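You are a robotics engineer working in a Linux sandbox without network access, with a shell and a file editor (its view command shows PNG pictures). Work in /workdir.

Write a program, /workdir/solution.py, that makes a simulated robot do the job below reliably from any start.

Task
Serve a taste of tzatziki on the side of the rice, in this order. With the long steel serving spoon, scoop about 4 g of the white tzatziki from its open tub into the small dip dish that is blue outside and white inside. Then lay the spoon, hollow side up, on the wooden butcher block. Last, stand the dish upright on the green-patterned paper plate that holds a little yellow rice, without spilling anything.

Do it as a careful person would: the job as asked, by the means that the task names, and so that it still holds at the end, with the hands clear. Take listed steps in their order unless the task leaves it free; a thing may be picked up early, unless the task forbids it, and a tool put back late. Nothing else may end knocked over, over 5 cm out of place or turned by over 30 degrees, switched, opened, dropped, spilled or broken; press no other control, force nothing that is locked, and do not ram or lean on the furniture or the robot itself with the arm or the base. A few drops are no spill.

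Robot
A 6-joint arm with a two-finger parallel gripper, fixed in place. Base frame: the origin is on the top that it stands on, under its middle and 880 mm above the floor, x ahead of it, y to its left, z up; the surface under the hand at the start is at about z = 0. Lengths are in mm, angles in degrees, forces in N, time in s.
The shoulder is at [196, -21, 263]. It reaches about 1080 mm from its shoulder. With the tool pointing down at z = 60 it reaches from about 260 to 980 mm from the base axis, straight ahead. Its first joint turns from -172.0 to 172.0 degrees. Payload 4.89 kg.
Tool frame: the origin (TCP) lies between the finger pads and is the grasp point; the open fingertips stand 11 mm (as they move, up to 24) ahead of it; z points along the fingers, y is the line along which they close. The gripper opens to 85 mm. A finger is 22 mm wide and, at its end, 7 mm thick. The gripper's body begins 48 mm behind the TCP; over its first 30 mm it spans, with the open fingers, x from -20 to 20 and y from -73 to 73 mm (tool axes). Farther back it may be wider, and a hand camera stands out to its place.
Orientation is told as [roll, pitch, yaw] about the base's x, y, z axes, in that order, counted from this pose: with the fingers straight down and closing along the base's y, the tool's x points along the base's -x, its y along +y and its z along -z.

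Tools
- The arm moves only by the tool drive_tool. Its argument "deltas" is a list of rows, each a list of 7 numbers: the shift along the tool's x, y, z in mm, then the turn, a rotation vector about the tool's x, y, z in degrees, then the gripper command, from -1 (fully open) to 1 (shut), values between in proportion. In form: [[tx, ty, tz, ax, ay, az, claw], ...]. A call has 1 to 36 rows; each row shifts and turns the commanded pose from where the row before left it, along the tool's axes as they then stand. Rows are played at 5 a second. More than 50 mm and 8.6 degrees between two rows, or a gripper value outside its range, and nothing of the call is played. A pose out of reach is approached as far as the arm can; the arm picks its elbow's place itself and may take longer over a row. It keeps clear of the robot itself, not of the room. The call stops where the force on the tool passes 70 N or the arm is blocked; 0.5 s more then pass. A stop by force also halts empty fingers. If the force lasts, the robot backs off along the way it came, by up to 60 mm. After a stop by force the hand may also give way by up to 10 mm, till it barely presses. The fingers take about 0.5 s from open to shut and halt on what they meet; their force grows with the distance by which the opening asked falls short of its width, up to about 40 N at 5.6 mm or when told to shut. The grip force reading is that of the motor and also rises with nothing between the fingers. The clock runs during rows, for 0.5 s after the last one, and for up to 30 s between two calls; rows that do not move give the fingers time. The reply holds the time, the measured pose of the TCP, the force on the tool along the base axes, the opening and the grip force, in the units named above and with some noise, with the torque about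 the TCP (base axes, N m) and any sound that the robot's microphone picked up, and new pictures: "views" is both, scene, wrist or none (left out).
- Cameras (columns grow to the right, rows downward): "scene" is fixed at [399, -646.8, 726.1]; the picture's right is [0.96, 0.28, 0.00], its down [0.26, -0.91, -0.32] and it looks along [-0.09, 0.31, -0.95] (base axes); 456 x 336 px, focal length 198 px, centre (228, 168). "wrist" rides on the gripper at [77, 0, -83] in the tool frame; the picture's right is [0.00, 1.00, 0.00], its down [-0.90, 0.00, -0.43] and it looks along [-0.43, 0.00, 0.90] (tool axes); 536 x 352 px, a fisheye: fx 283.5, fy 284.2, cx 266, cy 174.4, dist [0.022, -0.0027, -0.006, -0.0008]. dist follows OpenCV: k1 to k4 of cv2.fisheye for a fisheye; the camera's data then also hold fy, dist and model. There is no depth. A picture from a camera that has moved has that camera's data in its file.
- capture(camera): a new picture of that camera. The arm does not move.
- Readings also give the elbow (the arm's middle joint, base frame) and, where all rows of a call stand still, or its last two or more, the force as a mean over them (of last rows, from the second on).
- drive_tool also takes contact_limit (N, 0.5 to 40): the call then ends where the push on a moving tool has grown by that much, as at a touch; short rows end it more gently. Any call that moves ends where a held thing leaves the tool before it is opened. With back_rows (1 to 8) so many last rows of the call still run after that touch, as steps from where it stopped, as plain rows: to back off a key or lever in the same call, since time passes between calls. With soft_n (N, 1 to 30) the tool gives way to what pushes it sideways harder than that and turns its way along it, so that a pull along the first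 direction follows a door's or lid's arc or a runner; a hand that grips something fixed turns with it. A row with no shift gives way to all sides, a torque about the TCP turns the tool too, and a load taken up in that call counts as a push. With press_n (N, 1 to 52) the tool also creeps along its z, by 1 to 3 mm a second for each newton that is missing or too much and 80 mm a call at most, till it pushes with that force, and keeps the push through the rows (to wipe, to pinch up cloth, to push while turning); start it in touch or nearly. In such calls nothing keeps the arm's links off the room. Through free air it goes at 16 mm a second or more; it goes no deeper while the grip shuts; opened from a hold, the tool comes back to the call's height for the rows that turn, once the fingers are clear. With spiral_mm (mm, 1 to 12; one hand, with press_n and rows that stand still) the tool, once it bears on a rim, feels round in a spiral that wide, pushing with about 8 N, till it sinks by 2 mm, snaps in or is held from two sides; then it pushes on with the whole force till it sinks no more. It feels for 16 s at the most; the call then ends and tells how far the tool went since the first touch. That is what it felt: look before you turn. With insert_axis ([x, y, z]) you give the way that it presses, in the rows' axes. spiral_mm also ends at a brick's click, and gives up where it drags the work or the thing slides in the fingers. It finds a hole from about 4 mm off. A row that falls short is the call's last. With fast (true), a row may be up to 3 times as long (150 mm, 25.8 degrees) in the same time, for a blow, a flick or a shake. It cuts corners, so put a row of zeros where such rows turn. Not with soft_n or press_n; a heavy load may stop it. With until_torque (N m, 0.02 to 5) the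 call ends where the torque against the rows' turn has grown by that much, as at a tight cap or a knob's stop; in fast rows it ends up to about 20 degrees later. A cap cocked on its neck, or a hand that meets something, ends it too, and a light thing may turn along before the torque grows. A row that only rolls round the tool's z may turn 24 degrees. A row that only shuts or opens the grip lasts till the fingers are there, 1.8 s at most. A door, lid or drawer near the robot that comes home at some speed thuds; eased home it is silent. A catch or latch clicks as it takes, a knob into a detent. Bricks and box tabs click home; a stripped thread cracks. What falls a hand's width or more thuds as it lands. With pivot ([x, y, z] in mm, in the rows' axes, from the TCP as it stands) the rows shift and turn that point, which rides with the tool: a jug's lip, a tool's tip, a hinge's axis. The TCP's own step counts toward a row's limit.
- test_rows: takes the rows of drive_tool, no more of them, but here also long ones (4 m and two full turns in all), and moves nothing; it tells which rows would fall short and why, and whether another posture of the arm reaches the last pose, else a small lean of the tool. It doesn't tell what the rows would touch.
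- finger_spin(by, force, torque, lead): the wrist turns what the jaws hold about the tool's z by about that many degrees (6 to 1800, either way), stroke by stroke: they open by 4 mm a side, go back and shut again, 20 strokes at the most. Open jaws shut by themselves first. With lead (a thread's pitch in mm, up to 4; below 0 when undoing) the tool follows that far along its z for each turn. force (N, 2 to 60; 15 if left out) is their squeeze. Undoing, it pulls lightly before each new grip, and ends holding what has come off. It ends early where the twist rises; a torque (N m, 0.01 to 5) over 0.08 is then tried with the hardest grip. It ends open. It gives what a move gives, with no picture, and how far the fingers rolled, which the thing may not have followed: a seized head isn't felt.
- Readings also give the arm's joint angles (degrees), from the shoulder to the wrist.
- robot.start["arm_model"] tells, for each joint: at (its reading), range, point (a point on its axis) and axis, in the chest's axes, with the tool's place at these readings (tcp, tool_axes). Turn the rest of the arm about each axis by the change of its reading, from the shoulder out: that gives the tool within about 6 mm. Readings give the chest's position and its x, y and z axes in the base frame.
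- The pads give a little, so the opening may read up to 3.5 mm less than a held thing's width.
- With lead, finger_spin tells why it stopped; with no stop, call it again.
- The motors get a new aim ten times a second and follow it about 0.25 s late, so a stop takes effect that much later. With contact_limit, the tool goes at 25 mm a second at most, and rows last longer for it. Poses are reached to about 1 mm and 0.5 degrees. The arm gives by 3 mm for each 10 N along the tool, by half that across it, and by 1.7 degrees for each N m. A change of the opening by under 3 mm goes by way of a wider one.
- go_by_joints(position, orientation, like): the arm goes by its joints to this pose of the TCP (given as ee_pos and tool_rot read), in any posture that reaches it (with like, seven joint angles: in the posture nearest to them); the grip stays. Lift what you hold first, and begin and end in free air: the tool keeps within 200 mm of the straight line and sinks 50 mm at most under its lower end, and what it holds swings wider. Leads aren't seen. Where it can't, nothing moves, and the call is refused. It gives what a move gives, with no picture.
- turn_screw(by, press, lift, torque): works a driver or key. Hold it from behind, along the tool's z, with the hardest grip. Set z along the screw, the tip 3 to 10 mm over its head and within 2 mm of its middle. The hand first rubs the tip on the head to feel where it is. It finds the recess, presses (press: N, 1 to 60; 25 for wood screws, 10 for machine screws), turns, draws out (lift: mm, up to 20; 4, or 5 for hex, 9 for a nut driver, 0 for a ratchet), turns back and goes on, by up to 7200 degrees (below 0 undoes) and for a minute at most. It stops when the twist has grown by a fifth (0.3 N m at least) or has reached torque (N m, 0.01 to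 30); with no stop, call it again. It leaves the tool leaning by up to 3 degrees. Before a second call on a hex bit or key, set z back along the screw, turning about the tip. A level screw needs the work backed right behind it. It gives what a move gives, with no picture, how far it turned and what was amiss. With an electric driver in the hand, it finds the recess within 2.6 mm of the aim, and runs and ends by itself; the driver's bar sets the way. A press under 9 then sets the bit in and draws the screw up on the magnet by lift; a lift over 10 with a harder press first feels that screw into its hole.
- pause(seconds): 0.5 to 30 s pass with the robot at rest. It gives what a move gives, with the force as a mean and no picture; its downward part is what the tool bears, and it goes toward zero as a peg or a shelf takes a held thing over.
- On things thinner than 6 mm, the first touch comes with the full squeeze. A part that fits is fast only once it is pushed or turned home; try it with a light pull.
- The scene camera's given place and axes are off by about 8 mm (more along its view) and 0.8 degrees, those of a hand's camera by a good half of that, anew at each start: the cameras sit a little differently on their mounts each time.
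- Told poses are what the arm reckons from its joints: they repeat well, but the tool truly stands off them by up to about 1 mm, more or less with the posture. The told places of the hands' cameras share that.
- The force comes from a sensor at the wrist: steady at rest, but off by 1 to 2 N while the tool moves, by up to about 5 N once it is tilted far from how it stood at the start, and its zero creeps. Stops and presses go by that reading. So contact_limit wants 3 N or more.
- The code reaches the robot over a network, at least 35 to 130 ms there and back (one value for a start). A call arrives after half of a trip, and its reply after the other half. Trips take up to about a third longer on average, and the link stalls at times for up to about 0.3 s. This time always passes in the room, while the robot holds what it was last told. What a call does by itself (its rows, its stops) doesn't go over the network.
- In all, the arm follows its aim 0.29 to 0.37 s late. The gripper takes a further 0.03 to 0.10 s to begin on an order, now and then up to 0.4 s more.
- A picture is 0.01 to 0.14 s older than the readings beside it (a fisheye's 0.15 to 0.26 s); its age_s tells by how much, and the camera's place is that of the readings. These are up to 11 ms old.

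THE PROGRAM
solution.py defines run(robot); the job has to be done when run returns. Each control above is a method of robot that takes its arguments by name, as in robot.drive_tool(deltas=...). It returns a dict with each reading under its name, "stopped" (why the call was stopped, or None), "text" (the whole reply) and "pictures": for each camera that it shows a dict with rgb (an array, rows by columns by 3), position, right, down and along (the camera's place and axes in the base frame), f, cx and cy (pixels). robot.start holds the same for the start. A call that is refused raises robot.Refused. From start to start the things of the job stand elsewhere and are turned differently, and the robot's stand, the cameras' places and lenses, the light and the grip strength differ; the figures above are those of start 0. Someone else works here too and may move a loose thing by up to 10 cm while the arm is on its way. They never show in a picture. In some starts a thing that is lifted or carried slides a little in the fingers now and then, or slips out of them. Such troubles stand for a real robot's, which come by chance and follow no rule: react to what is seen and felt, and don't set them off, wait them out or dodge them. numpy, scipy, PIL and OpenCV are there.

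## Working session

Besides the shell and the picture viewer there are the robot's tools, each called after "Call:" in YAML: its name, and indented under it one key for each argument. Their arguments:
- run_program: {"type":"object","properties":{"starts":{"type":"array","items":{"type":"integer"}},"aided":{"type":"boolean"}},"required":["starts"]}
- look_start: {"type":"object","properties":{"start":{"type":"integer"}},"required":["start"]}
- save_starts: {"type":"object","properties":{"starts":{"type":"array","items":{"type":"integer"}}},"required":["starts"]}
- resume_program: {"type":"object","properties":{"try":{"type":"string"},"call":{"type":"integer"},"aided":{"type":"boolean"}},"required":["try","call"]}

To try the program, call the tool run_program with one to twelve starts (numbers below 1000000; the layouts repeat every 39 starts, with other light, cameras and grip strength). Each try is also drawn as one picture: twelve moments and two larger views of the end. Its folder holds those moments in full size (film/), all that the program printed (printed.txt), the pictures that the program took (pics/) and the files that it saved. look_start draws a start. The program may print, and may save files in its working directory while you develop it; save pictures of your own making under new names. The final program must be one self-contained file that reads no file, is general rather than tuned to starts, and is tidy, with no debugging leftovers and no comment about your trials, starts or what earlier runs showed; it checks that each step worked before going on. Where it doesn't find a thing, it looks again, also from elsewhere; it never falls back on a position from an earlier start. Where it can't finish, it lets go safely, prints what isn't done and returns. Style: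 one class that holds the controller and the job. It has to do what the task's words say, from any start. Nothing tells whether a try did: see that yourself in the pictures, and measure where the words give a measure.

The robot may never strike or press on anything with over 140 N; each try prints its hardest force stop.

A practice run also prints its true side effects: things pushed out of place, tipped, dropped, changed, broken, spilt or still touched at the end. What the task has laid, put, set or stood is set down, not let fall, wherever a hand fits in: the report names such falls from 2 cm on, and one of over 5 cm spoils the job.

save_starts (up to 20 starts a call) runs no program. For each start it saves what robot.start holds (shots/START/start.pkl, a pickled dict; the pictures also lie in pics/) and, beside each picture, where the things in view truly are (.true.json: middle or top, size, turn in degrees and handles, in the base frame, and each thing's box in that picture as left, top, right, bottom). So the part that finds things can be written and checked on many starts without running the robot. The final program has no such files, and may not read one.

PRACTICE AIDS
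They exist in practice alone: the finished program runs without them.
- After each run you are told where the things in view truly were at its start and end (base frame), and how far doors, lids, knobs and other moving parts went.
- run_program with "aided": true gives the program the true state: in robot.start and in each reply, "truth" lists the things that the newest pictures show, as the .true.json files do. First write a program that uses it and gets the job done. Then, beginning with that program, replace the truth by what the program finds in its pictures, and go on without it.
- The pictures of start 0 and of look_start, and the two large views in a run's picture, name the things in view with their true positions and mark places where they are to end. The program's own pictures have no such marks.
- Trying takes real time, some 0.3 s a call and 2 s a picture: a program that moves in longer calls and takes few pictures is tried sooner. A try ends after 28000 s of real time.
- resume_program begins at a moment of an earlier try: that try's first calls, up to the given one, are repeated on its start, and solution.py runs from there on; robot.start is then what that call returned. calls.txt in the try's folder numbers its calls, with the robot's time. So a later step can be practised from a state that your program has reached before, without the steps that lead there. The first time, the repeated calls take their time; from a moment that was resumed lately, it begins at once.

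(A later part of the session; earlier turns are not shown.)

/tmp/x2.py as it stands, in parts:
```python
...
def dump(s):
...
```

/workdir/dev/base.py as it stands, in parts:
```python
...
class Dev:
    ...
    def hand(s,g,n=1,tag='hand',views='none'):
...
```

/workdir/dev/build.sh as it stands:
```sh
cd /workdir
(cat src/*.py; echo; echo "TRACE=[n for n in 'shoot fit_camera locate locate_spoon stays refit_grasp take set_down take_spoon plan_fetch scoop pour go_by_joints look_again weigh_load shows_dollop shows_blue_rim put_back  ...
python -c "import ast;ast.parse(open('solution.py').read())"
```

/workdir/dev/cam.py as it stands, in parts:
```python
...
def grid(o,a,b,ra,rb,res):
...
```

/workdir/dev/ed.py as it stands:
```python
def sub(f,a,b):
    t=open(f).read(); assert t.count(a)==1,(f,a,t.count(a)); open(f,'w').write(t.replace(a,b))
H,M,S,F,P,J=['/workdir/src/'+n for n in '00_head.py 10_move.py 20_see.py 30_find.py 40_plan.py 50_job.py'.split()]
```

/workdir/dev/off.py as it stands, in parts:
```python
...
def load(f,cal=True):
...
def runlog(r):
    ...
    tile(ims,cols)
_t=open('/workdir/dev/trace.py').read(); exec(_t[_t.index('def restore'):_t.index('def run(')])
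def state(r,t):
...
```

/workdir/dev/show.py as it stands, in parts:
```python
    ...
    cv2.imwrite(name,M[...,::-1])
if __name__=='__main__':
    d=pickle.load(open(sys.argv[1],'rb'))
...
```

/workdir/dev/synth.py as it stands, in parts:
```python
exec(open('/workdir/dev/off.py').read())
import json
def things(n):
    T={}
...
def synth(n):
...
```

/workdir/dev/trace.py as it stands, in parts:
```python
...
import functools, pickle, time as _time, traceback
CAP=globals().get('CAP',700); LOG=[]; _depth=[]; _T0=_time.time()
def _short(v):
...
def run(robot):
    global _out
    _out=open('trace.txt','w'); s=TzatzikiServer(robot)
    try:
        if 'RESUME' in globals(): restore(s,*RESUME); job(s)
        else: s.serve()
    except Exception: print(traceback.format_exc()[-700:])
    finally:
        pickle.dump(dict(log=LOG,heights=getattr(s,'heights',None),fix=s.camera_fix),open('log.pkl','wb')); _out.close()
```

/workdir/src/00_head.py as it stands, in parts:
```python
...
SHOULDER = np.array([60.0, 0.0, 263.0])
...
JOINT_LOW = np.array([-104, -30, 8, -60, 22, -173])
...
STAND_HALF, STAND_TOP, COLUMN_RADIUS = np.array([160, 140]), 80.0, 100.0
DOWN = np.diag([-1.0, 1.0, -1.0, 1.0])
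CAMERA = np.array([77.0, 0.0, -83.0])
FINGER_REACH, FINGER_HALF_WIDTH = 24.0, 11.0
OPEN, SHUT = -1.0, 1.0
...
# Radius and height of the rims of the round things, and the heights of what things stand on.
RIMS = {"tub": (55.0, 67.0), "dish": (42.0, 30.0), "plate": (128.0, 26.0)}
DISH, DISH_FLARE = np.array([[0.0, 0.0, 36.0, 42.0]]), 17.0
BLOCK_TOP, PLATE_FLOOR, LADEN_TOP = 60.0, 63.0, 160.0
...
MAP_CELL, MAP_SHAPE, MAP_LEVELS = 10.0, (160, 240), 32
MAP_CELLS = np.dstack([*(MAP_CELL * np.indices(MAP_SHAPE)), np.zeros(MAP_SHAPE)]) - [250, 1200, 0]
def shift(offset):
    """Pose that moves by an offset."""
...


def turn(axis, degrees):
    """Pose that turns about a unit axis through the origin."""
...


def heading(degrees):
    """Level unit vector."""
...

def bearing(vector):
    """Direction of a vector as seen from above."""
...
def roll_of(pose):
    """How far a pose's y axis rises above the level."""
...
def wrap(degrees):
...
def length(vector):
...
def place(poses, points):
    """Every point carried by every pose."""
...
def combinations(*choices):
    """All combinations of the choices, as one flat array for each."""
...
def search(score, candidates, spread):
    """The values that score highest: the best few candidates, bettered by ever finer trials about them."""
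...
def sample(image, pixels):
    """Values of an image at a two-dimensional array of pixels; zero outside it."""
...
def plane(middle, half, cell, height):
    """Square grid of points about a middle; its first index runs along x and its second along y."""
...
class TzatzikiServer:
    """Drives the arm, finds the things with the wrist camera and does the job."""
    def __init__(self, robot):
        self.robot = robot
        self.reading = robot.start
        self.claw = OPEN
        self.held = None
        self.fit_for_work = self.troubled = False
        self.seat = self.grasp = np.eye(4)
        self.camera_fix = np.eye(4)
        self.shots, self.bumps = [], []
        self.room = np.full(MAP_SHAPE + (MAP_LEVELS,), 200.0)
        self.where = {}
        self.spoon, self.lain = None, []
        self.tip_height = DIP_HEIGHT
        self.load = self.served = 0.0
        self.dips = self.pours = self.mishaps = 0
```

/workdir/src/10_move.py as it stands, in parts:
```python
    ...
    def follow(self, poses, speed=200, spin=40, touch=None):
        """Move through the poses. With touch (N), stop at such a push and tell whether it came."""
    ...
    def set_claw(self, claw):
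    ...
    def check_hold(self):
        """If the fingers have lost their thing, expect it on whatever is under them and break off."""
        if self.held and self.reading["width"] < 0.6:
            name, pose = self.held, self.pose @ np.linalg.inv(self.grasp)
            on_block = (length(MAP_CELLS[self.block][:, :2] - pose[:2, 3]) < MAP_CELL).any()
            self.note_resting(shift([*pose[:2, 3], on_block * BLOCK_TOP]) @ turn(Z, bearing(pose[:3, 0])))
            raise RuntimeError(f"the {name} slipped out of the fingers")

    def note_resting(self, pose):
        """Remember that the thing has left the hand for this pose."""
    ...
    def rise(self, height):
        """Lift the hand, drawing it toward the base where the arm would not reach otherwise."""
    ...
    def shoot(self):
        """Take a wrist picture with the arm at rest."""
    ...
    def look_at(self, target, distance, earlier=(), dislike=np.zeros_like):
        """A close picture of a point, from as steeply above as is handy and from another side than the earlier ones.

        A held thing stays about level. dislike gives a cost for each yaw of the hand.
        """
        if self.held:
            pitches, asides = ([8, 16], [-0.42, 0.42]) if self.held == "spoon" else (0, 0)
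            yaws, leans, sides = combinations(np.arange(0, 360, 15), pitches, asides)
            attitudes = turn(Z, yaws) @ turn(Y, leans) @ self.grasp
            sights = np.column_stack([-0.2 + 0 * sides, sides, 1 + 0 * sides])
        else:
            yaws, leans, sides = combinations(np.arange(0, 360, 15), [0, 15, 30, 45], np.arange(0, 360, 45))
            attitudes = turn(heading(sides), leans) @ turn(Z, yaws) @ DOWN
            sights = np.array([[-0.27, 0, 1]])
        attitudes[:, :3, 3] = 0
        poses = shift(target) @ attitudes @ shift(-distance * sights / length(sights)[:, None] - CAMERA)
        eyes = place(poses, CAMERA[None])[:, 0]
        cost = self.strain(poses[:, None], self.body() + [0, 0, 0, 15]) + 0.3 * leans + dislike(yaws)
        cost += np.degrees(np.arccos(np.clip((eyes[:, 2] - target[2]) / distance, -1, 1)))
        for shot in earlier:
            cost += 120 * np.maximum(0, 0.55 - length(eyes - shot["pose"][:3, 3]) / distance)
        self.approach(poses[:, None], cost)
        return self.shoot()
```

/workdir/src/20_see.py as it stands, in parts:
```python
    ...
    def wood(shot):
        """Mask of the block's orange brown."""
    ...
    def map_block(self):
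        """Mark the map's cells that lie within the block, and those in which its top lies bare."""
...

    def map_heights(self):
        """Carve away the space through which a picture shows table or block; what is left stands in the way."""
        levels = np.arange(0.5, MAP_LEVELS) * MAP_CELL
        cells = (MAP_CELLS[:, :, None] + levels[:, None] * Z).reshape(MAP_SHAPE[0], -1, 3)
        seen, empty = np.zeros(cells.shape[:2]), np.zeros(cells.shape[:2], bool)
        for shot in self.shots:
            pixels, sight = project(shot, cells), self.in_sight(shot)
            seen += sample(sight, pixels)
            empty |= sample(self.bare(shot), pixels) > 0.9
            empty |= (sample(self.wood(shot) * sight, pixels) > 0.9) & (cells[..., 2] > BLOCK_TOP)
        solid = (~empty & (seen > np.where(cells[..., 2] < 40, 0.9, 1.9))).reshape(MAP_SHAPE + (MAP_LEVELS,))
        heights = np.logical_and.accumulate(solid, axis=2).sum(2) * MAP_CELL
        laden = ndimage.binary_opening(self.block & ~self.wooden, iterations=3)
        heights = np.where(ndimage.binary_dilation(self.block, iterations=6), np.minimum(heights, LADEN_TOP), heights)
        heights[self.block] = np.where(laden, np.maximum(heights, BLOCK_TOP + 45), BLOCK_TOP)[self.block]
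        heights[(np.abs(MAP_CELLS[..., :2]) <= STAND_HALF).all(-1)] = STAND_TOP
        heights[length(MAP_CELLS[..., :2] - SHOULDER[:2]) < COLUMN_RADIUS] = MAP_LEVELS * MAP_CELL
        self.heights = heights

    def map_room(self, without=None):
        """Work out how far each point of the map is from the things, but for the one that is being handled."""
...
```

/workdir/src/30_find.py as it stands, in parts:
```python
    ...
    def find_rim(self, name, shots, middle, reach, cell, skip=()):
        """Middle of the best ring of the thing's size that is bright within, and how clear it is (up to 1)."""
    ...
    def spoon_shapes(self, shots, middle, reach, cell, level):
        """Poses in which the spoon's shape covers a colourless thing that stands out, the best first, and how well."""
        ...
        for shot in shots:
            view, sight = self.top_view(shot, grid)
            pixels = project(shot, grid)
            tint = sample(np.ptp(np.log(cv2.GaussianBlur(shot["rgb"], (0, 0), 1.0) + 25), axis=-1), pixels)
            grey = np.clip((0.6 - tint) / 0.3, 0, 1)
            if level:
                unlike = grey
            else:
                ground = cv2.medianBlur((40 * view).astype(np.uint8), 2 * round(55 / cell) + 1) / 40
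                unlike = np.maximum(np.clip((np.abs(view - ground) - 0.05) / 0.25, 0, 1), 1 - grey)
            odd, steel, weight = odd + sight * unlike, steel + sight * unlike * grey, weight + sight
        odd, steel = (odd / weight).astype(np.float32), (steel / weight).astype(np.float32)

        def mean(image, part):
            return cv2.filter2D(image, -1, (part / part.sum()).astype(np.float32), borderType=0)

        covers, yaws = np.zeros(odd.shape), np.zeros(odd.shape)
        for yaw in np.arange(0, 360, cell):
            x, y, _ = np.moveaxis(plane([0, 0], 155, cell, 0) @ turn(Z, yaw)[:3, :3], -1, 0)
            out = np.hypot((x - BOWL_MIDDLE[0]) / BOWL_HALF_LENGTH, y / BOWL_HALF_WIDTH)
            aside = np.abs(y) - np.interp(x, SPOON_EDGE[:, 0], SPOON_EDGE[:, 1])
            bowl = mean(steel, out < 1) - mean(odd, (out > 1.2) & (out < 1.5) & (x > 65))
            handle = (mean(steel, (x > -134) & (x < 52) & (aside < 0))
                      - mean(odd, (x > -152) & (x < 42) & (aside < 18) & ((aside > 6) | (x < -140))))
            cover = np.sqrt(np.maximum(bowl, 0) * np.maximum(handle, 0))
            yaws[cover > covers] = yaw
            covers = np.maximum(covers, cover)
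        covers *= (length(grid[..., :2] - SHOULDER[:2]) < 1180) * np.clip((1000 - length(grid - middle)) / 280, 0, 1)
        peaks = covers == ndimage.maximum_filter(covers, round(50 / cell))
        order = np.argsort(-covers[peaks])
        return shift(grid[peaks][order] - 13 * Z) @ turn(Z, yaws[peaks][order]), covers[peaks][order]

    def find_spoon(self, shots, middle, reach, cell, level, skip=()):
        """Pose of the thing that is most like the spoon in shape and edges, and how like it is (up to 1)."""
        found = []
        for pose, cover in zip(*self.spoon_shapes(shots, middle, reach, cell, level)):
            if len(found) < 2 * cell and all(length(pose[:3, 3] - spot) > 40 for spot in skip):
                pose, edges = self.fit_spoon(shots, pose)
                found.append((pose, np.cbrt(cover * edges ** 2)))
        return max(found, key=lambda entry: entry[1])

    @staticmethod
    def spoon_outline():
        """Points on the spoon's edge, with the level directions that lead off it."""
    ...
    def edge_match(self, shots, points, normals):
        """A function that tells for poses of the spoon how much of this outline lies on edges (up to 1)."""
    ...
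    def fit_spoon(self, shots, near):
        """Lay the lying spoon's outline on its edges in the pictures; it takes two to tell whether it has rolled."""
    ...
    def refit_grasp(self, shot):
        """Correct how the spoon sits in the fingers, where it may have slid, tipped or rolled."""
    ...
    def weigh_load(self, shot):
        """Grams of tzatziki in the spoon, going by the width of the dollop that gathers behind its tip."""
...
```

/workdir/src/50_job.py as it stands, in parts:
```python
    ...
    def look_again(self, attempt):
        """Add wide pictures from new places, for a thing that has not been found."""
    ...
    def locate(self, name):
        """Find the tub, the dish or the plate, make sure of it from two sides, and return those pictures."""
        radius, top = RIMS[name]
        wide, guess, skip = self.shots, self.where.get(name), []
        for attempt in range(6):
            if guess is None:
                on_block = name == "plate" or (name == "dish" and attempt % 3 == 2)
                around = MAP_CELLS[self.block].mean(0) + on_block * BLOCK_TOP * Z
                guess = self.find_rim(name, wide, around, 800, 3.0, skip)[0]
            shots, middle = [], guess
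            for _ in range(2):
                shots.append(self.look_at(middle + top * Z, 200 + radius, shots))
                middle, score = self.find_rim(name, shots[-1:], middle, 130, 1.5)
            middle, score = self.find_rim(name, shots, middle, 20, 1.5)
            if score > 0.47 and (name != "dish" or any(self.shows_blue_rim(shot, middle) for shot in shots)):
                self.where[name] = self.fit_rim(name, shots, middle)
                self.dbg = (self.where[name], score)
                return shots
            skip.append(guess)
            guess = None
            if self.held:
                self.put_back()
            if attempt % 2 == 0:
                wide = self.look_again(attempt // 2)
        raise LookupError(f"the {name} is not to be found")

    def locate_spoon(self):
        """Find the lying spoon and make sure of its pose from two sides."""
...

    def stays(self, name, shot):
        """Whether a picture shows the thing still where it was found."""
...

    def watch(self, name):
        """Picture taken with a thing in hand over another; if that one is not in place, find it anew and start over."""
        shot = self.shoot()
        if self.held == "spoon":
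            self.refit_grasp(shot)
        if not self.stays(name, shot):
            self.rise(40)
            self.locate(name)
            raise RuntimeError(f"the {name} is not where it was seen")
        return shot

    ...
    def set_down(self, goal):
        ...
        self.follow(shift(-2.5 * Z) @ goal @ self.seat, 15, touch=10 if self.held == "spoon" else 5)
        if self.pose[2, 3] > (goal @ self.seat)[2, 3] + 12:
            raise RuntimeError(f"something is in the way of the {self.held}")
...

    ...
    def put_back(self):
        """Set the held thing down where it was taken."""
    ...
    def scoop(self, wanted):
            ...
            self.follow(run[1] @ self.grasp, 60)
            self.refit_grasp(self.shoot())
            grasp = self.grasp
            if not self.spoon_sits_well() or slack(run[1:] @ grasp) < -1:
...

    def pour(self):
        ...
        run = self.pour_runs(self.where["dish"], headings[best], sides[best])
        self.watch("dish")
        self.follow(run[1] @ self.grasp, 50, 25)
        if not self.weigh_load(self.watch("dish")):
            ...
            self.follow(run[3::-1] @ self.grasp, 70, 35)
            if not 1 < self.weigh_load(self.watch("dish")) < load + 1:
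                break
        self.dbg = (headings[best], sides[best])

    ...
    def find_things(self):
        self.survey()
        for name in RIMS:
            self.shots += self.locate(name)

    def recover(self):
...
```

View /workdir/w/m.png

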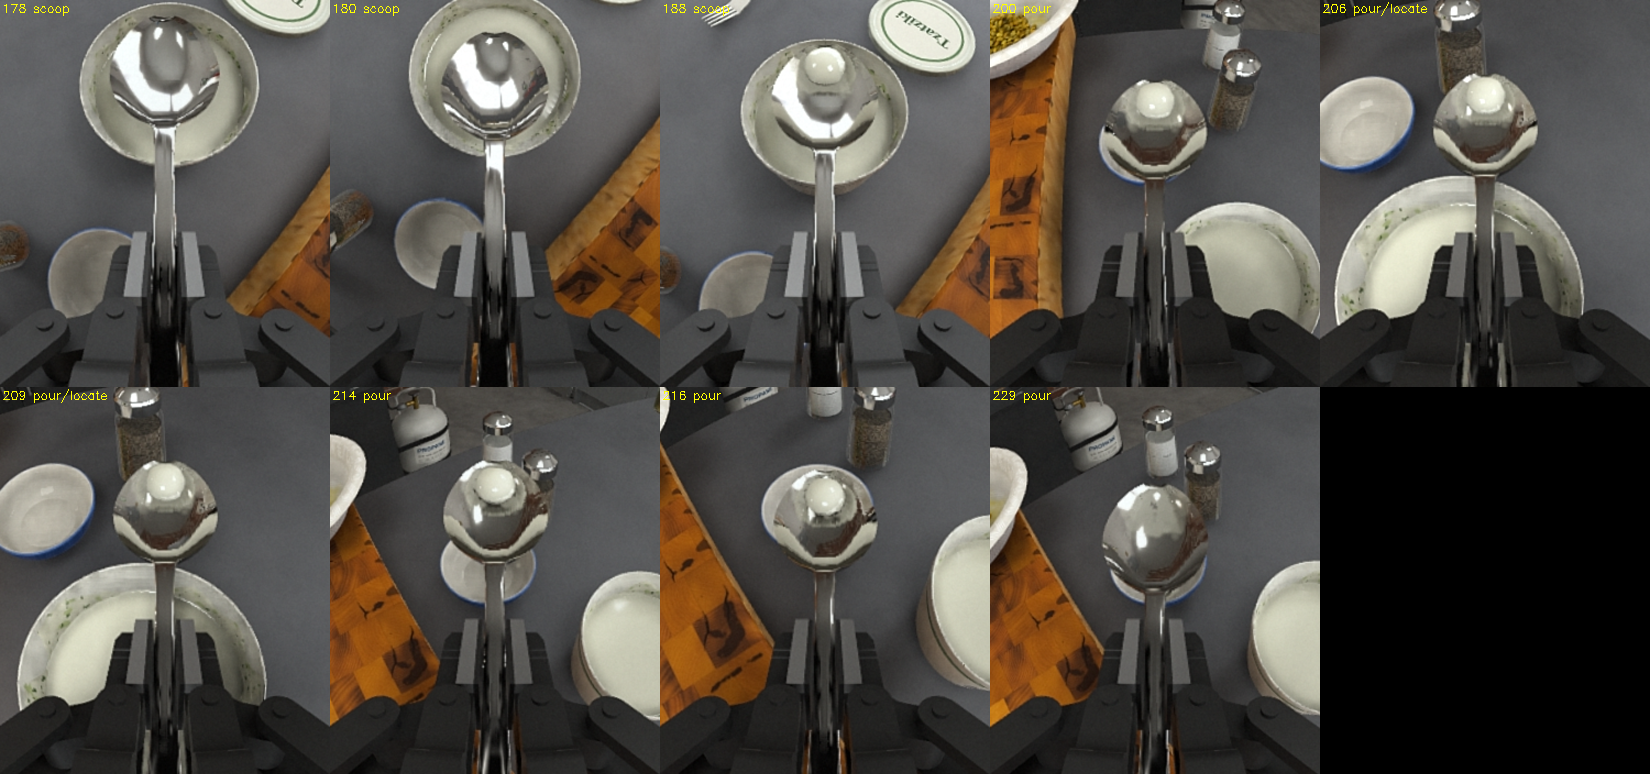

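```bash
cd /workdir; python - <<'E'
exec(open('dev/ed.py').read())
# no close looks with a thing in hand
t=open(M).read()
a=t.index('        """A close picture of a point, from as steeply'); b=t.index("        eyes = place(poses, CAMERA[None])")
t=t[:a]+'''        """A close picture of a point, from as steeply above as is handy and from another side than the earlier ones.

        dislike gives a cost for each yaw of the hand.
        """
        yaws, leans, sides = combinations(np.arange(0, 360, 15), [0, 15, 30, 45], np.arange(0, 360, 45))
        attitudes = turn(heading(sides), leans) @ turn(Z, yaws) @ DOWN
        poses = shift(target) @ attitudes @ shift(-distance * SIGHT - CAMERA)
'''+t[b:]
open(M,'w').write(t)
sub(H,"CAMERA = np.array([77.0, 0.0, -83.0])\n","CAMERA, SIGHT = np.array([77.0, 0.0, -83.0]), np.array([-0.26, 0.0, 0.965])\n")
sub(J,"""            if self.held:
                self.put_back()
            if attempt % 2 == 0:""","""            if attempt % 2 == 0:""")
sub(J,'''        """Picture taken with a thing in hand over another; if that one is not in place, find it anew and start over."""
        shot = self.shoot()
        if self.held == "spoon":
            self.refit_grasp(shot)
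        if not self.stays(name, shot):
            self.rise(40)
            self.locate(name)
''','''        """Picture taken with a thing in hand over another; if that one is not in place, free the hand and find it."""
        shot = self.shoot()
        if self.held == "spoon":
            self.refit_grasp(shot)
        if not self.stays(name, shot):
            self.rise(50)
            self.put_back()
            self.set_claw(OPEN)
            self.shots += self.locate(name)
''')
sub(J,"""        self.watch("dish")
        self.follow(run[1] @ self.grasp, 50, 25)""","""        self.refit_grasp(self.shoot())
        self.follow(run[1] @ self.grasp, 50, 25)""")
sub(J,"""            if not 1 < self.weigh_load(self.watch("dish")) < load + 1:
""","""            shot = self.shoot()
            self.refit_grasp(shot)
            if not 1 < self.weigh_load(shot) < load + 1:
""")
sub(J,"(goal @ self.seat)[2, 3] + 12:","(goal @ self.seat)[2, 3] + (25 if self.held == \"spoon\" or self.troubled else 12):")
sub('dev/trace.py',"'CAP',700","'CAP',950")
E
cat > /tmp/ds.py <<'E'
exec(open('dev/off.py').read())
import re,os
D=[]
for f in sorted(glob.glob('runs/03[1-6]_*/log.pkl'))+sorted(glob.glob('runs/028_*/log.pkl')):
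    r=f.split('/')[1]
    try: s,L,d=runlog(r+'/../'+r) if 0 else (None,None,None)
    except: pass
    d=pickle.load(open(f,'rb')); L=d['log']
    for e in L: e['shot']['pose']=e['shot']['told']@d['fix']; e['shot']['hidden']=[]
    tr=[l for l in open(f.replace('log.pkl','trace.txt')) if 'locate_spoon () ->' in l]
    ok={float(l.split()[0]):[float(x) for x in re.search(r'<(-?\d+) (-?\d+) (-?\d+)\|(-?\d+)>',l).groups()] for l in tr}
    survey=[e['shot'] for e in L if e['tag'] in('','locate') and e['t']<80 and not e['held']]
    K=[e for e in L if e['tag'].endswith('locate_spoon')]
    for a,b in zip(K,K[1:]):
        if b['t']-a['t']>12: continue
        aims=[(e['shot']['pose'][:3,3]+300*e['tool'][:3,:3]@(np.array([-.27,0,1])/1.036)) for e in(a,b)]
        if length(aims[0]-aims[1])>140: continue
        hit=[v for t,v in ok.items() if abs(t-b['t'])<.3]
        D.append(dict(run=r,t=b['t'],shots=[a['shot'],b['shot']],aim=aims[1],true=hit[0] if hit else None))
    D.append(dict(run=r,survey=survey,first=list(ok.values())[:1],where=K[0]['where'] if K else None))
pickle.dump(D,open('/tmp/ds.pkl','wb'))
print(sum('shots' in x and x['true'] is not None for x in D),sum('shots' in x and x['true'] is None for x in D))
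for x in D:
    if 'shots' in x and x['true'] is None: print(x['run'],x['t'],x['aim'].round(),end='; ')
E
python /tmp/ds.py
```

```text
123 109
031_start2 89.8 [631. 206.  10.]; 031_start80 86.3 [544. 254.   9.]; 032_start42 279.5 [856. 389.  13.]; 032_start43 132.1 [936. 535.  12.]; 032_start43 136.2 [935. 536.  13.]; 032_start43 171.0 [936. 536.  13.]; 032_start43 175.2 [936. 537.  13.]; 032_start43 209.9 [937. 536.  13.]; 032_start43 214.1 [935. 536.  12.]; 033_start76 124.5 [1149. -317.    8.]; 034_start197 323.7 [ 181. -106.   23.]; 034_start197 337.4 [310. -83.  22.]; 034_start197 379.8 [ 664. -506.   81.]; 034_start197 385.0 [ 656. -414.   83.]; 034_start197 389.4 [ 653. -419.   80.]; 034_start197 509.1 [191. -48.  24.]; 034_start197 539.2 [325. -76.  22.]; 034_start197 550.1 [317. -83.  23.]; 034_start197 553.8 [ 180. -105.   22.]; 034_start197 585.0 [ 665. -506.   81.]; 034_start197 589.4 [ 659. -417.   83.]; 034_start197 593.5 [ 656. -419.   79.]; 034_start197 745.4 [325. -75.  22.]; 034_start197 777.3 [ 670. -506.   82.]; 034_start197 781.8 [ 652. -412.   83.]; 034_start197 786.4 [ 658. -420.   79.]; 034_start197 834.7 [ 371. -266.   22.]; 034_start197 943.0 [316. -86.  22.]; 034_start197 947.3 [311. -77.  22.]; 034_start197 951.4 [ 184. -104.   24.]; 034_start197 984.0 [ 667. -506.   81.]; 034_start197 989.1 [ 658. -416.   83.]; 034_start197 994.1 [ 658. -421.   79.]; 034_start197 1041.1 [ 312. -352.   21.]; 034_start197 1117.3 [189. -57.  24.]; 034_start197 1157.8 [ 183. -100.   22.]; 034_start197 1173.7 [316. -88.  22.]; 034_start197 1179.8 [ 181. -122.   25.]; 034_start197 1281.6 [ 312. -350.   20.]; 034_start197 1360.1 [188. -49.  26.]; 034_start197 1411.9 [ 309. -347.   20.]; 034_start197 1444.5 [ 667. -507.   80.]; 034_start197 1449.8 [ 658. -414.   83.];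 034_start197 1455.5 [ 656. -420.   80.]; 034_start197 1474.3 [ 491. -372.   21.]; 034_start197 1506.7 [307. -58.  23.]; 034_start197 1512.0 [311. -78.  25.]; 034_start197 1517.7 [190. -17.  26.]; 034_start197 1541.2 [314. -90.  21.]; 034_start197 1610.0 [192. -55.  24.]; 034_start197 1641.4 [316. -89.  22.]; 034_start197 1646.4 [316. -82.  24.]; 034_start197 1651.4 [ 183. -107.   23.]; 034_start197 1670.6 [ 181. -108.   23.]; 034_start197 1721.5 [ 668. -506.   80.]; 034_start197 1727.3 [ 653. -413.   83.]; 034_start197 1732.4 [ 659. -420.   79.]; 034_start197 1784.3 [ 376. -266.   22.]; 034_start197 1806.6 [314. -87.  23.]; 034_start197 1870.0 [189. -51.  24.]; 034_start197 1914.2 [ 181. -104.   22.]; 034_start197 1933.3 [317. -85.  22.]; 034_start197 1938.0 [310. -78.  23.]; 034_start197 1942.4 [316. -84.  24.]; 034_start197 1977.1 [ 668. -507.   82.]; 034_start197 1981.9 [ 657. -416.   83.]; 034_start197 1986.3 [ 657. -419.   79.]; 034_start197 2040.3 [ 379. -267.   22.]; 034_start197 2061.8 [312. -89.  22.]; 034_start197 2135.8 [188. -64.  24.]; 034_start197 2185.4 [316. -87.  21.]; 034_start197 2190.6 [317. -81.  25.]; 034_start197 2195.7 [ 183. -109.   24.]; 034_start197 2230.4 [ 672. -506.   80.]; 034_start197 2236.3 [ 659. -415.   83.]; 034_start197 2241.9 [ 655. -420.   80.]; 034_start197 2323.0 [ 300. -220.   23.]; 034_start197 2431.9 [ 637. -419.   80.]; 034_start197 2464.8 [ 184. -105.   22.]; 034_start197 2484.3 [309. -63.  22.]; 034_start197 2489.6 [313. -77.  25.]; 034_start197 2495.1 [191. -14.  27.]; 034_start197 2530.0 [ 669. -506.   82.]; 034_start197 2535.7 [ 658. -416.   82.]; 034_start197 2540.6 [ 657. -421.   80.]; 034_start197 2561.6 [ 490. -374.   22.]; 034_start197 2596.6 [ 314. -350.   20.]; 034_start197 2619.8 [313. -89.  22.]; 034_start197 2666.8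 [ 642. -421.   82.]; 035_start117 148.4 [ 408. -746.   -0.]; 035_start117 154.2 [ 417. -736.    1.]; 036_start115 262.5 [-181. -317.   13.]; 036_start190 322.9 [617. 406.   8.]; 036_start190 328.3 [616. 405.   8.]; 036_start190 334.0 [616. 403.   9.]; 036_start190 354.5 [682. 725.   9.]; 036_start190 399.6 [549. 347.  67.]; 036_start190 529.5 [242. 755.  67.]; 036_start74 239.8 [491. 108.  74.]; 036_start74 289.2 [  -3. -195.   18.]; 036_start74 346.5 [ 594. -363.   76.]; 036_start74 352.2 [ 608. -362.   76.]; 036_start74 477.2 [355. -38.  17.]; 036_start74 514.1 [ 593. -363.   74.]; 036_start74 541.4 [ 453. -453.   14.]; 036_start74 609.2 [118.  42.  13.]; 036_start74 614.9 [135. -43.  16.]; 036_start74 619.4 [132. -51.  19.]; 036_start74 662.8 [  -1. -208.   22.]; 
```

```bash
cd /workdir; cat > /tmp/ev.py <<'E'
exec(open('dev/off.py').read())
from multiprocessing import Pool
cv2.setNumThreads(1)
D=pickle.load(open('/tmp/ds.pkl','rb'))
FIX={('036_start190',322.9):(615,408,0,-136),('036_start190',328.3):(615,408,0,-136),('036_start190',334.0):(615,408,0,-136),('036_start190',399.6):(615,408,0,-136),('036_start74',239.8):(508,201,0,-32),
('035_start117',148.4):(415,-740,0,-69),('035_start117',154.2):(415,-740,0,-69),('031_start2',89.8):(631,202,0,76),('031_start80',86.3):(546,258,0,89),('032_start43',132.1):(934,538,0,-51),('032_start43',136.2):(934,538,0,-51),('032_start43',171.0):(934,538,0,-51)}
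Q=[];seen=set()
for x in D:
    if 'shots' not in x: continue
    k=(x['run'],x['t'])
    if k in FIX: x['true']=FIX[k]
    elif x['run']=='032_start43' and x['true'] is None or k==('032_start42',279.5): continue
    if x['true'] and (x['run']=='036_start74' and x['t']>300 or x['run']=='034_start197' and x['t']>300): x['true']=None
    key=(x['run'],tuple((x['aim']/25).round()))
    if key in seen and k not in FIX: continue
    seen.add(key); Q.append(x)
    for sh in x['shots']: sh['rgb']=sh['rgb'].astype(np.float32)
s=TzatzikiServer(types.SimpleNamespace(start={})); s.block=np.zeros(MAP_SHAPE,bool)
pts,nor=s.spoon_outline()
def f(i):
    x=Q[i]; level=60.*((x['true'][2] if x['true'] else x['aim'][2]-12)>30)
    mid=np.array([*(x['true'][:2] if x['true'] else x['aim'][:2]),level])+[15,-10,0]
    best=None
    for pose,cover in list(zip(*s.spoon_shapes(x['shots'],mid,130,3.,level)))[:4]:
        pose,ed=s.fit_spoon(x['shots'],pose); lk=np.cbrt(cover*ed**2)
        if best is None or lk>best[0]: best=(lk,cover,ed,pose)
    lk,cover,ed,pose=best
    parts=[s.edge_match(x['shots'],pts[m],nor[m])(pose[None])[0] for m in (pts[:,0]>50,pts[:,0]<50)]
    off=np.mean([s.edge_match(x['shots'],pts+d*nor,nor)(pose[None])[0] for d in (5,8)])
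    good=bool(x['true']) and length(pose[:2,3]-x['true'][:2])<12 and abs(wrap(bearing(pose[:3,0])-x['true'][3]))<8
    return (bool(x['true']),good,lk,cover,ed,*parts,off,level,x['run'],x['t'])
if __name__=='__main__':
    with Pool(2) as p: R=p.map(f,range(len(Q)))
    pickle.dump(R,open('/tmp/R.pkl','wb'))
    P_=sorted([r for r in R if r[0]],key=lambda r:r[2]); N=sorted([r for r in R if not r[0]],key=lambda r:-r[2])
    print(len(P_),len(N),'lk cover edges bowl handle off')
    for r in P_[:14]+[r for r in P_[14:] if not r[1]]+N[:14]: print(r[0],r[1],np.round(r[2:9],2),*r[9:])
E
sed -i 's/self.lain = None, \[\]/self.lain = None, []/' src/00_head.py; time python /tmp/ev.py
```

```text
109 30 lk cover edges bowl handle off
True True [0.37 0.27 0.44 0.41 0.46 0.1  0.  ] 036_start74 239.8
True True [0.38 0.24 0.47 0.4  0.55 0.12 0.  ] 036_start190 328.3
True True [0.38 0.24 0.47 0.39 0.56 0.12 0.  ] 036_start190 322.9
True True [0.38 0.25 0.46 0.5  0.42 0.12 0.  ] 031_start2 89.8
True True [0.38 0.24 0.48 0.4  0.56 0.12 0.  ] 036_start190 334.0
True True [0.41 0.39 0.42 0.51 0.36 0.14 0.  ] 031_start80 86.3
True False [0.41 0.25 0.53 0.25 0.88 0.19 0.  ] 035_start117 148.4
True True [0.43 0.44 0.42 0.36 0.49 0.1  0.  ] 028_start43 139.8
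True True [0.43 0.43 0.42 0.34 0.51 0.1  0.  ] 032_start43 171.0
True True [0.43 0.4  0.44 0.4  0.48 0.12 0.  ] 035_start117 154.2
True True [0.43 0.43 0.43 0.35 0.51 0.1  0.  ] 032_start43 136.2
True True [0.43 0.43 0.43 0.36 0.51 0.1  0.  ] 032_start43 132.1
True True [0.43 0.42 0.44 0.44 0.42 0.12 0.  ] 034_start236 88.9
True True [0.43 0.48 0.42 0.38 0.46 0.09 0.  ] 036_start45 83.8
False False [0.4  0.4  0.4  0.45 0.36 0.17 0.  ] 036_start190 354.5
False False [0.38 0.33 0.4  0.52 0.23 0.21 0.  ] 036_start74 382.0
False False [0.37 0.44 0.34 0.15 0.55 0.14 0.  ] 036_start74 609.2
False False [0.37 0.43 0.34 0.45 0.23 0.15 0.  ] 034_start197 1517.7
False False [0.35 0.43 0.32 0.17 0.5  0.15 0.  ] 036_start74 614.9
False False [ 0.35  0.44  0.32  0.57  0.09  0.18 60.  ] 034_start197 2431.9
False False [ 0.35  0.53  0.29  0.34  0.24  0.19 60.  ] 036_start190 529.5
False False [0.35 0.42 0.32 0.41 0.2  0.13 0.  ] 034_start197 1506.7
False False [0.35 0.33 0.35 0.41 0.21 0.23 0.  ] 034_start197 2061.8
False False [0.34 0.35 0.34 0.32 0.37 0.11 0.  ] 034_start197 337.4
False False [ 0.34  0.48  0.29  0.31  0.26  0.15 60.  ] 036_start74 352.2
False False [0.34 0.37 0.32 0.33 0.31 0.17 0.  ] 034_start197 323.7
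False False [ 0.32  0.4   0.29  0.43  0.19  0.14 60.  ] 036_start74 346.5
False False [0.32 0.4  0.29 0.38 0.18 0.14 0.  ] 034_start197 539.2
real	2m53.359s
user	5m24.395s
sys	0m8.629s
```

```bash
cd /workdir; python - <<'E'
exec(open('dev/ed.py').read())
sub(F,"""                ground = cv2.medianBlur((40 * view).astype(np.uint8), 2 * round(55 / cell) + 1) / 40
                unlike = np.maximum(np.clip((np.abs(view - ground) - 0.05) / 0.25, 0, 1), 1 - grey)
""","""                wood = sample(cv2.dilate(self.wood(shot), np.ones((5, 5))), pixels) > 0.5
                table = ~wood & (sight > 0)
                view[wood] = np.median(view[table]) if table.any() else 0
                ground = cv2.medianBlur((40 * view).astype(np.uint8), 2 * round(55 / cell) + 1) / 40
                unlike = np.maximum(np.clip((np.abs(view - ground) - 0.05) / 0.25, 0, 1), 1 - grey) * ~wood
""")
sub(F,"""        peaks = covers == ndimage""","""        covers *= (self.on_block(grid) == bool(level)) & ~(np.abs(grid[..., :2]) < STAND_HALF).all(-1)
        peaks = covers == ndimage""")
sub(F,"""                pose, edges = self.fit_spoon(shots, pose)
                found.append((pose, np.cbrt(cover * edges ** 2)))
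        return max(found, key=lambda entry: entry[1])
""","""                pose = self.fit_spoon(shots, pose)[0]
                found.append((pose, cover ** 0.25 * max(self.spoon_clarity(shots, pose), 0) ** 0.75))
        return max(found, key=lambda entry: entry[1])

    def spoon_clarity(self, shots, pose):
        \"\"\"How much better the outlines of both bowl and handle lie on edges than a line round them does.\"\"\"
        points, normals = self.spoon_outline()
        bowl, handle = (self.edge_match(shots, points[part], normals[part])(pose[None])[0]
                        for part in (points[:, 0] > 50, points[:, 0] <= 50))
        return np.sqrt(bowl * handle) - self.edge_match(shots, points + 6.5 * normals, normals)(pose[None])[0]
""")
sub(S,"    def map_heights(self):",'''    def on_block(self, points):
        """Whether points lie within the block, as seen from above."""
        cells = np.clip(np.round((points - MAP_CELLS[0, 0])[..., :2] / MAP_CELL), 0, np.subtract(MAP_SHAPE, 1))
        return self.block[tuple(np.moveaxis(cells.astype(int), -1, 0))]

    def map_heights(self):''')
sub(M,"""            on_block = (length(MAP_CELLS[self.block][:, :2] - pose[:2, 3]) < MAP_CELL).any()
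            self.note_resting(shift([*pose[:2, 3], on_block * BLOCK_TOP]) @ turn(Z, bearing(pose[:3, 0])))
""","""            spot = [*pose[:2, 3], self.on_block(pose[:3, 3]) * BLOCK_TOP]
            self.note_resting(shift(spot) @ turn(Z, bearing(pose[:3, 0])))
""")
E
cat > /tmp/ev.py <<'E'
exec(open('dev/off.py').read())
from multiprocessing import Pool
cv2.setNumThreads(1)
D=pickle.load(open('/tmp/ds.pkl','rb'))
FIX={('036_start190',322.9):(615,408,0,-136),('036_start190',328.3):(615,408,0,-136),('036_start190',334.0):(615,408,0,-136),('036_start190',399.6):(615,408,0,-136),('036_start74',239.8):(508,201,0,-32),
('035_start117',148.4):(415,-740,0,-69),('035_start117',154.2):(415,-740,0,-69),('031_start2',89.8):(631,202,0,76),('031_start80',86.3):(546,258,0,89),('032_start43',132.1):(934,538,0,-51),('032_start43',136.2):(934,538,0,-51),('032_start43',171.0):(934,538,0,-51)}
Q=[];seen=set();SV={x['run']:x for x in D if 'survey' in x}
for x in D:
    if 'shots' not in x: continue
    k=(x['run'],x['t'])
    if k in FIX: x['true']=FIX[k]
    elif x['run']=='032_start43' and x['true'] is None or k==('032_start42',279.5): continue
    if x['true'] and (x['run']=='036_start74' and x['t']>300 or x['run']=='034_start197' and x['t']>300): x['true']=None
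    key=(x['run'],tuple((x['aim']/25).round()))
    if key in seen and k not in FIX: continue
    seen.add(key); Q.append(x)
def fl(shots): return [{**sh,'rgb':sh['rgb'].astype(np.float32)} for sh in shots]
B={}
def srv(run):
    s=TzatzikiServer(types.SimpleNamespace(start={}))
    if run not in B:
        s.shots=fl(SV[run]['survey']); s.map_block(); B[run]=s.block
    s.block=B[run]; return s
def f(i):
    x=Q[i]; s=srv(x['run']); level=60.*((x['true'][2] if x['true'] else x['aim'][2]-12)>30)
    mid=np.array([*(x['true'][:2] if x['true'] else x['aim'][:2]),level])+[15,-10,0]
    pose,lk=s.find_spoon(fl(x['shots']),mid,130,3.,level)
    good=bool(x['true']) and length(pose[:2,3]-x['true'][:2])<12 and abs(wrap(bearing(pose[:3,0])-x['true'][3]))<8
    return (bool(x['true']),good,lk,s.spoon_clarity(fl(x['shots']),pose),level,x['run'],x['t'])
def g(run):
    x=SV[run]
    if not x['first'] or len(x['survey'])<8: return run,None
    s=srv(run); mid=MAP_CELLS[s.block].mean(0); sh=fl(x['survey'])
    pose,lk=s.find_spoon(sh,mid,850,5.,0.); p2,l2=s.find_spoon(sh,mid,850,5.,0.,[pose[:3,3]])
    return run,length(pose[:2,3]-x['first'][0][:2]).round(),round(lk,2),p2[:2,3].round(),round(l2,2)
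if __name__=='__main__':
    with Pool(2) as p:
        if 'w' in sys.argv:
            for r in p.map(g,[r for r in SV if r[:3] in('033','035','036')]): print(*r)
        else:
            old=pickle.load(open('/tmp/R.pkl','rb')); idx=[i for i,r in enumerate(old) if not r[0] or r[2]<.5 or i%5==0]
            R=p.map(f,idx)
            P_=sorted([r for r in R if r[0]],key=lambda r:r[2]); N=sorted([r for r in R if not r[0]],key=lambda r:-r[2])
            print(len(P_),len(N))
            for r in P_[:14]+[r for r in P_[14:] if not r[1]]+N[:10]: print(r[0],r[1],np.round(r[2:5],2),*r[5:])
E
time python /tmp/ev.py; time python /tmp/ev.py w
```

```text
56 30
True True [0.29 0.28 0.  ] 036_start190 399.6
True True [0.31 0.29 0.  ] 031_start80 86.3
True True [0.32 0.3  0.  ] 035_start117 148.4
True True [0.32 0.33 0.  ] 031_start2 89.8
True True [0.33 0.32 0.  ] 035_start117 154.2
True True [0.34 0.32 0.  ] 034_start236 88.9
True True [0.34 0.32 0.  ] 032_start43 171.0
True True [0.34 0.32 0.  ] 032_start43 136.2
True True [0.34 0.34 0.  ] 036_start190 322.9
True True [0.34 0.35 0.  ] 036_start190 328.3
True True [0.35 0.32 0.  ] 032_start43 132.1
True True [0.35 0.32 0.  ] 028_start43 139.8
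True True [0.35 0.35 0.  ] 036_start190 334.0
True True [0.35 0.33 0.  ] 035_start117 160.2
False False [0.28 0.24 0.  ] 036_start190 354.5
False False [0.25 0.22 0.  ] 034_start197 337.4
False False [0.22 0.17 0.  ] 034_start197 1517.7
False False [0.2  0.15 0.  ] 034_start197 1506.7
False False [0.2  0.16 0.  ] 034_start197 2323.0
False False [0.18 0.15 0.  ] 034_start197 2061.8
False False [0.18 0.19 0.  ] 036_start115 262.5
False False [0.18 0.12 0.  ] 034_start197 1173.7
False False [0.17 0.13 0.  ] 034_start197 539.2
False False [0.17 0.14 0.  ] 034_start197 2135.8
Still running in the background as job /tmp/bash_jobs.1000/0d7e840f0c07 (pid 8638).
real	2m2.661s
user	3m48.120s
sys	0m8.943s
```

```bash
cd /workdir; tail -22 /tmp/bash_jobs.1000/0d7e840f0c07/stdout; cat /tmp/bash_jobs.1000/0d7e840f0c07/stderr | tail -5
```

```text
False False [0.17 0.13 0.  ] 034_start197 539.2
False False [0.17 0.14 0.  ] 034_start197 2135.8
033_start112 1.0 0.26 [801. 574.] 0.14
033_start119 1.0 0.29 [ 365. -888.] 0.17
033_start42 4.0 0.23 [1174.   53.] 0.12
033_start76 1117.0 0.17 [1157. -327.] 0.11
033_start78 6.0 0.29 [ 776. -723.] 0.15
033_start79 3.0 0.26 [ 339. -897.] 0.16
033_start82 1.0 0.21 [638. 698.] 0.12
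033_start97 9.0 0.2 [ 797. -827.] 0.12
035_start117 3.0 0.24 [ 754. -682.] 0.14
035_start121 7.0 0.18 [835. 794.] 0.14
035_start132 3.0 0.32 [ 756. -741.] 0.15
035_start151 3.0 0.28 [803. 575.] 0.14
036_start115 1117.0 0.18 [1154. -329.] 0.1
036_start136 8.0 0.27 [1210. -104.] 0.14
036_start140 6.0 0.33 [ 718. -812.] 0.15
036_start190 3.0 0.31 [801. 576.] 0.16
036_start45 7.0 0.19 [1155.  -16.] 0.11
036_start47 2.0 0.32 [1009.  -32.] 0.14
036_start51 4.0 0.32 [ 175. -193.] 0.19
036_start74 1.0 0.26 [ 357. -861.] 0.15
sys	0m8.943s

real	10m59.430s
user	19m6.094s
sys	0m18.273s
```

```bash
cd /workdir; python - <<'E'
exec(open('dev/ed.py').read())
sub(H,'"plate": (128.0, 26.0)}','"plate": (128.0, 26.0), "paper bowl": (90.0, 42.0)}')
sub(F,"""        covers *= (length(grid[..., :2] - SHOULDER[:2]) < 1180) * np.clip((1000 - length(grid - middle)) / 280, 0, 1)
""","""        covers *= (length(grid[..., :2] - SHOULDER[:2]) < 1180) & (bearing(grid - SHOULDER) > JOINT_LOW[0])
        covers *= np.clip((1000 - length(grid - middle)) / 280, 0, 1)
""")
sub(F,"peaks = covers == ndimage.maximum_filter(covers, round(50 / cell))","peaks = (covers == ndimage.maximum_filter(covers, round(50 / cell))) & (covers > 0)")
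sub(F,"""        return max(found, key=lambda entry: entry[1])

    def spoon_clarity""","""        return max(found, key=lambda entry: entry[1], default=(shift(middle), 0.0))

    def spoon_clarity""")
t=open(J).read()
a=t.index("    def locate_spoon(self):"); b=t.index("    def stays(")
t=t[:a]+'''    def inspect_spoon(self, pose):
        """Look for the spoon near a pose from two sides, and closer when in doubt; tell whether it lies there."""
        levels = np.unique(self.on_block(plane(pose[:3, 3], 120, 40, 0))) * BLOCK_TOP
        shots = []
        for distance in (300, 300, 235, 235):
            along, shots = bearing(pose[:3, 0]), shots[-1:]
            shots.append(self.look_at(pose[:3, 3] + 12 * Z, distance, shots,
                                      lambda yaws: 15 * heading(yaws - along)[:, 0] ** 2))
            pose, likeness = max((self.find_spoon(shots, pose[:3, 3], 130, 3.0, level) for level in levels),
                                 key=lambda entry: entry[1])
            if len(shots) == 2 and not 0.22 < likeness < 0.33:
                break
        self.dbg = (pose, likeness, roll_of(pose))
        if likeness > 0.29:
            self.spoon = pose
            self.lain.append(pose)
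            self.shots += shots
        return likeness > 0.29

    def locate_spoon(self):
        """Find the lying spoon, where it was last known to be or else anywhere on the table or the block."""
        wide, guess, skip = self.shots, self.spoon, []
        for attempt in range(8):
            if guess is None:
                reach, level = (350, BLOCK_TOP) if attempt % 4 == 3 else (850, 0.0)
                guess = self.find_spoon(wide, MAP_CELLS[self.block].mean(0), reach, 5.0, level, skip)[0]
                skip.append(guess[:3, 3])
            if self.inspect_spoon(guess):
                return
            guess = None
            if attempt % 2 == 0:
                wide = self.look_again(attempt // 2)
        raise LookupError("the spoon is not to be found")

'''+t[b:]
open(J,'w').write(t)
sub(J,'''        self.survey()
        for name in RIMS:
            self.shots += self.locate(name)
''','''        """Find the round things of the job, and the paper bowl whose rim juts out over the block's edge."""
        self.survey()
        bowl, score = self.find_rim("paper bowl", self.shots, MAP_CELLS[self.block].mean(0) + BLOCK_TOP * Z, 450, 3.0)
        self.dbg = (bowl, score)
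        if score > 0.3:
            self.where["paper bowl"] = bowl
            self.map_room()
        for name in ("tub", "dish", "plate"):
            self.shots += self.locate(name)
''')
t=open('dev/build.sh').read().replace('locate_spoon','inspect_spoon'); open('dev/build.sh','w').write(t)
E
cat > /tmp/bw.py <<'E'
exec(open('dev/synth.py').read())
D=pickle.load(open('/tmp/ds.pkl','rb'))
for x in D:
    if 'survey' in x and x['run'][:3] in('033','035','036') and len(x['survey'])>8:
        s=TzatzikiServer(types.SimpleNamespace(start={})); s.shots=[{**sh,'rgb':sh['rgb'].astype(np.float32)} for sh in x['survey'][:10]]; s.map_block()
        B={t['name']:t for t in things(int(x['run'].split('start')[1])%39)}['butcher block']; true=B['centre']+turn(Z,B['yaw'])[:3,:3]@(237,207,51)
        mid=MAP_CELLS[s.block].mean(0)+60*Z; out=[]
        for r in (87,90):
            RIMS['paper bowl']=(r,42.)
            b,sc=s.find_rim('paper bowl',s.shots,mid,450,3.); b2,sc2=s.find_rim('paper bowl',s.shots,mid,450,3.,[b+d for d in ([0,0,0],[20,0,0],[-20,0,0],[0,20,0],[0,-20,0])])
            out+=[length(b[:2]-true[:2]).round(),round(sc,2),round(sc2,2),'|']
        print(x['run'],*out)
E
time python /tmp/bw.py
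```

```text
033_start112 3.0 0.65 0.24 | 3.0 0.72 0.24 |
033_start119 3.0 0.68 0.16 | 2.0 0.74 0.15 |
033_start42 4.0 0.67 0.19 | 2.0 0.75 0.2 |
033_start76 2.0 0.69 0.24 | 1.0 0.75 0.23 |
033_start78 5.0 0.68 0.21 | 3.0 0.76 0.21 |
033_start79 3.0 0.67 0.19 | 3.0 0.76 0.15 |
033_start82 5.0 0.64 0.23 | 3.0 0.73 0.23 |
033_start97 5.0 0.67 0.2 | 3.0 0.75 0.2 |
035_start117 5.0 0.65 0.2 | 3.0 0.75 0.21 |
035_start121 7.0 0.64 0.23 | 3.0 0.73 0.23 |
035_start132 6.0 0.7 0.19 | 4.0 0.75 0.2 |
035_start151 6.0 0.66 0.22 | 4.0 0.71 0.21 |
036_start115 5.0 0.66 0.22 | 3.0 0.74 0.21 |
036_start136 6.0 0.67 0.2 | 3.0 0.75 0.21 |
036_start140 5.0 0.65 0.18 | 3.0 0.74 0.18 |
036_start190 3.0 0.63 0.22 | 2.0 0.73 0.22 |
036_start45 5.0 0.67 0.22 | 2.0 0.75 0.2 |
036_start47 3.0 0.68 0.3 | 1.0 0.74 0.3 |
036_start51 3.0 0.68 0.19 | 2.0 0.74 0.18 |
036_start74 4.0 0.67 0.22 | 1.0 0.74 0.2 |
real	1m3.951s
user	1m2.461s
sys	0m2.027s
```

```bash
cd /workdir; ls; wc -l src/*.py; awk 'length>120' src/*.py; cat dev/build.sh dev/final.sh; cat dev/tr.sh
```

```text
dev
pics
runs
shots
solution.py
src
start0
w
  207 src/00_head.py
  193 src/10_move.py
  140 src/20_see.py
  233 src/30_find.py
  149 src/40_plan.py
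  375 src/50_job.py
 1297 total
cd /workdir
(cat src/*.py; echo; echo "TRACE=[n for n in 'shoot fit_camera locate inspect_spoon stays refit_grasp take set_down take_spoon plan_fetch scoop pour go_by_joints look_again weigh_load shows_dollop shows_blue_rim put_back move_spoon'.split() if hasattr(TzatzikiServer,n)]"; cat $1 dev/trace.py </dev/null) > solution.py
python -c "import ast;ast.parse(open('solution.py').read())"
cd /workdir
cat src/*.py | grep -v "self.dbg" > solution.py
python -c "import ast;ast.parse(open('solution.py').read())"
# compact trace: sh dev/tr.sh run_dir
grep -v "stays.*True\|fit_camera\|shows_blue_rim () -> True\| locate (tub\| locate (plate" runs/$1/trace.txt | sed 's/ () ->//; s/ \[[0-9]*\]//; s/  */ /g; s/RuntimeError//' | cut -c1-150
```

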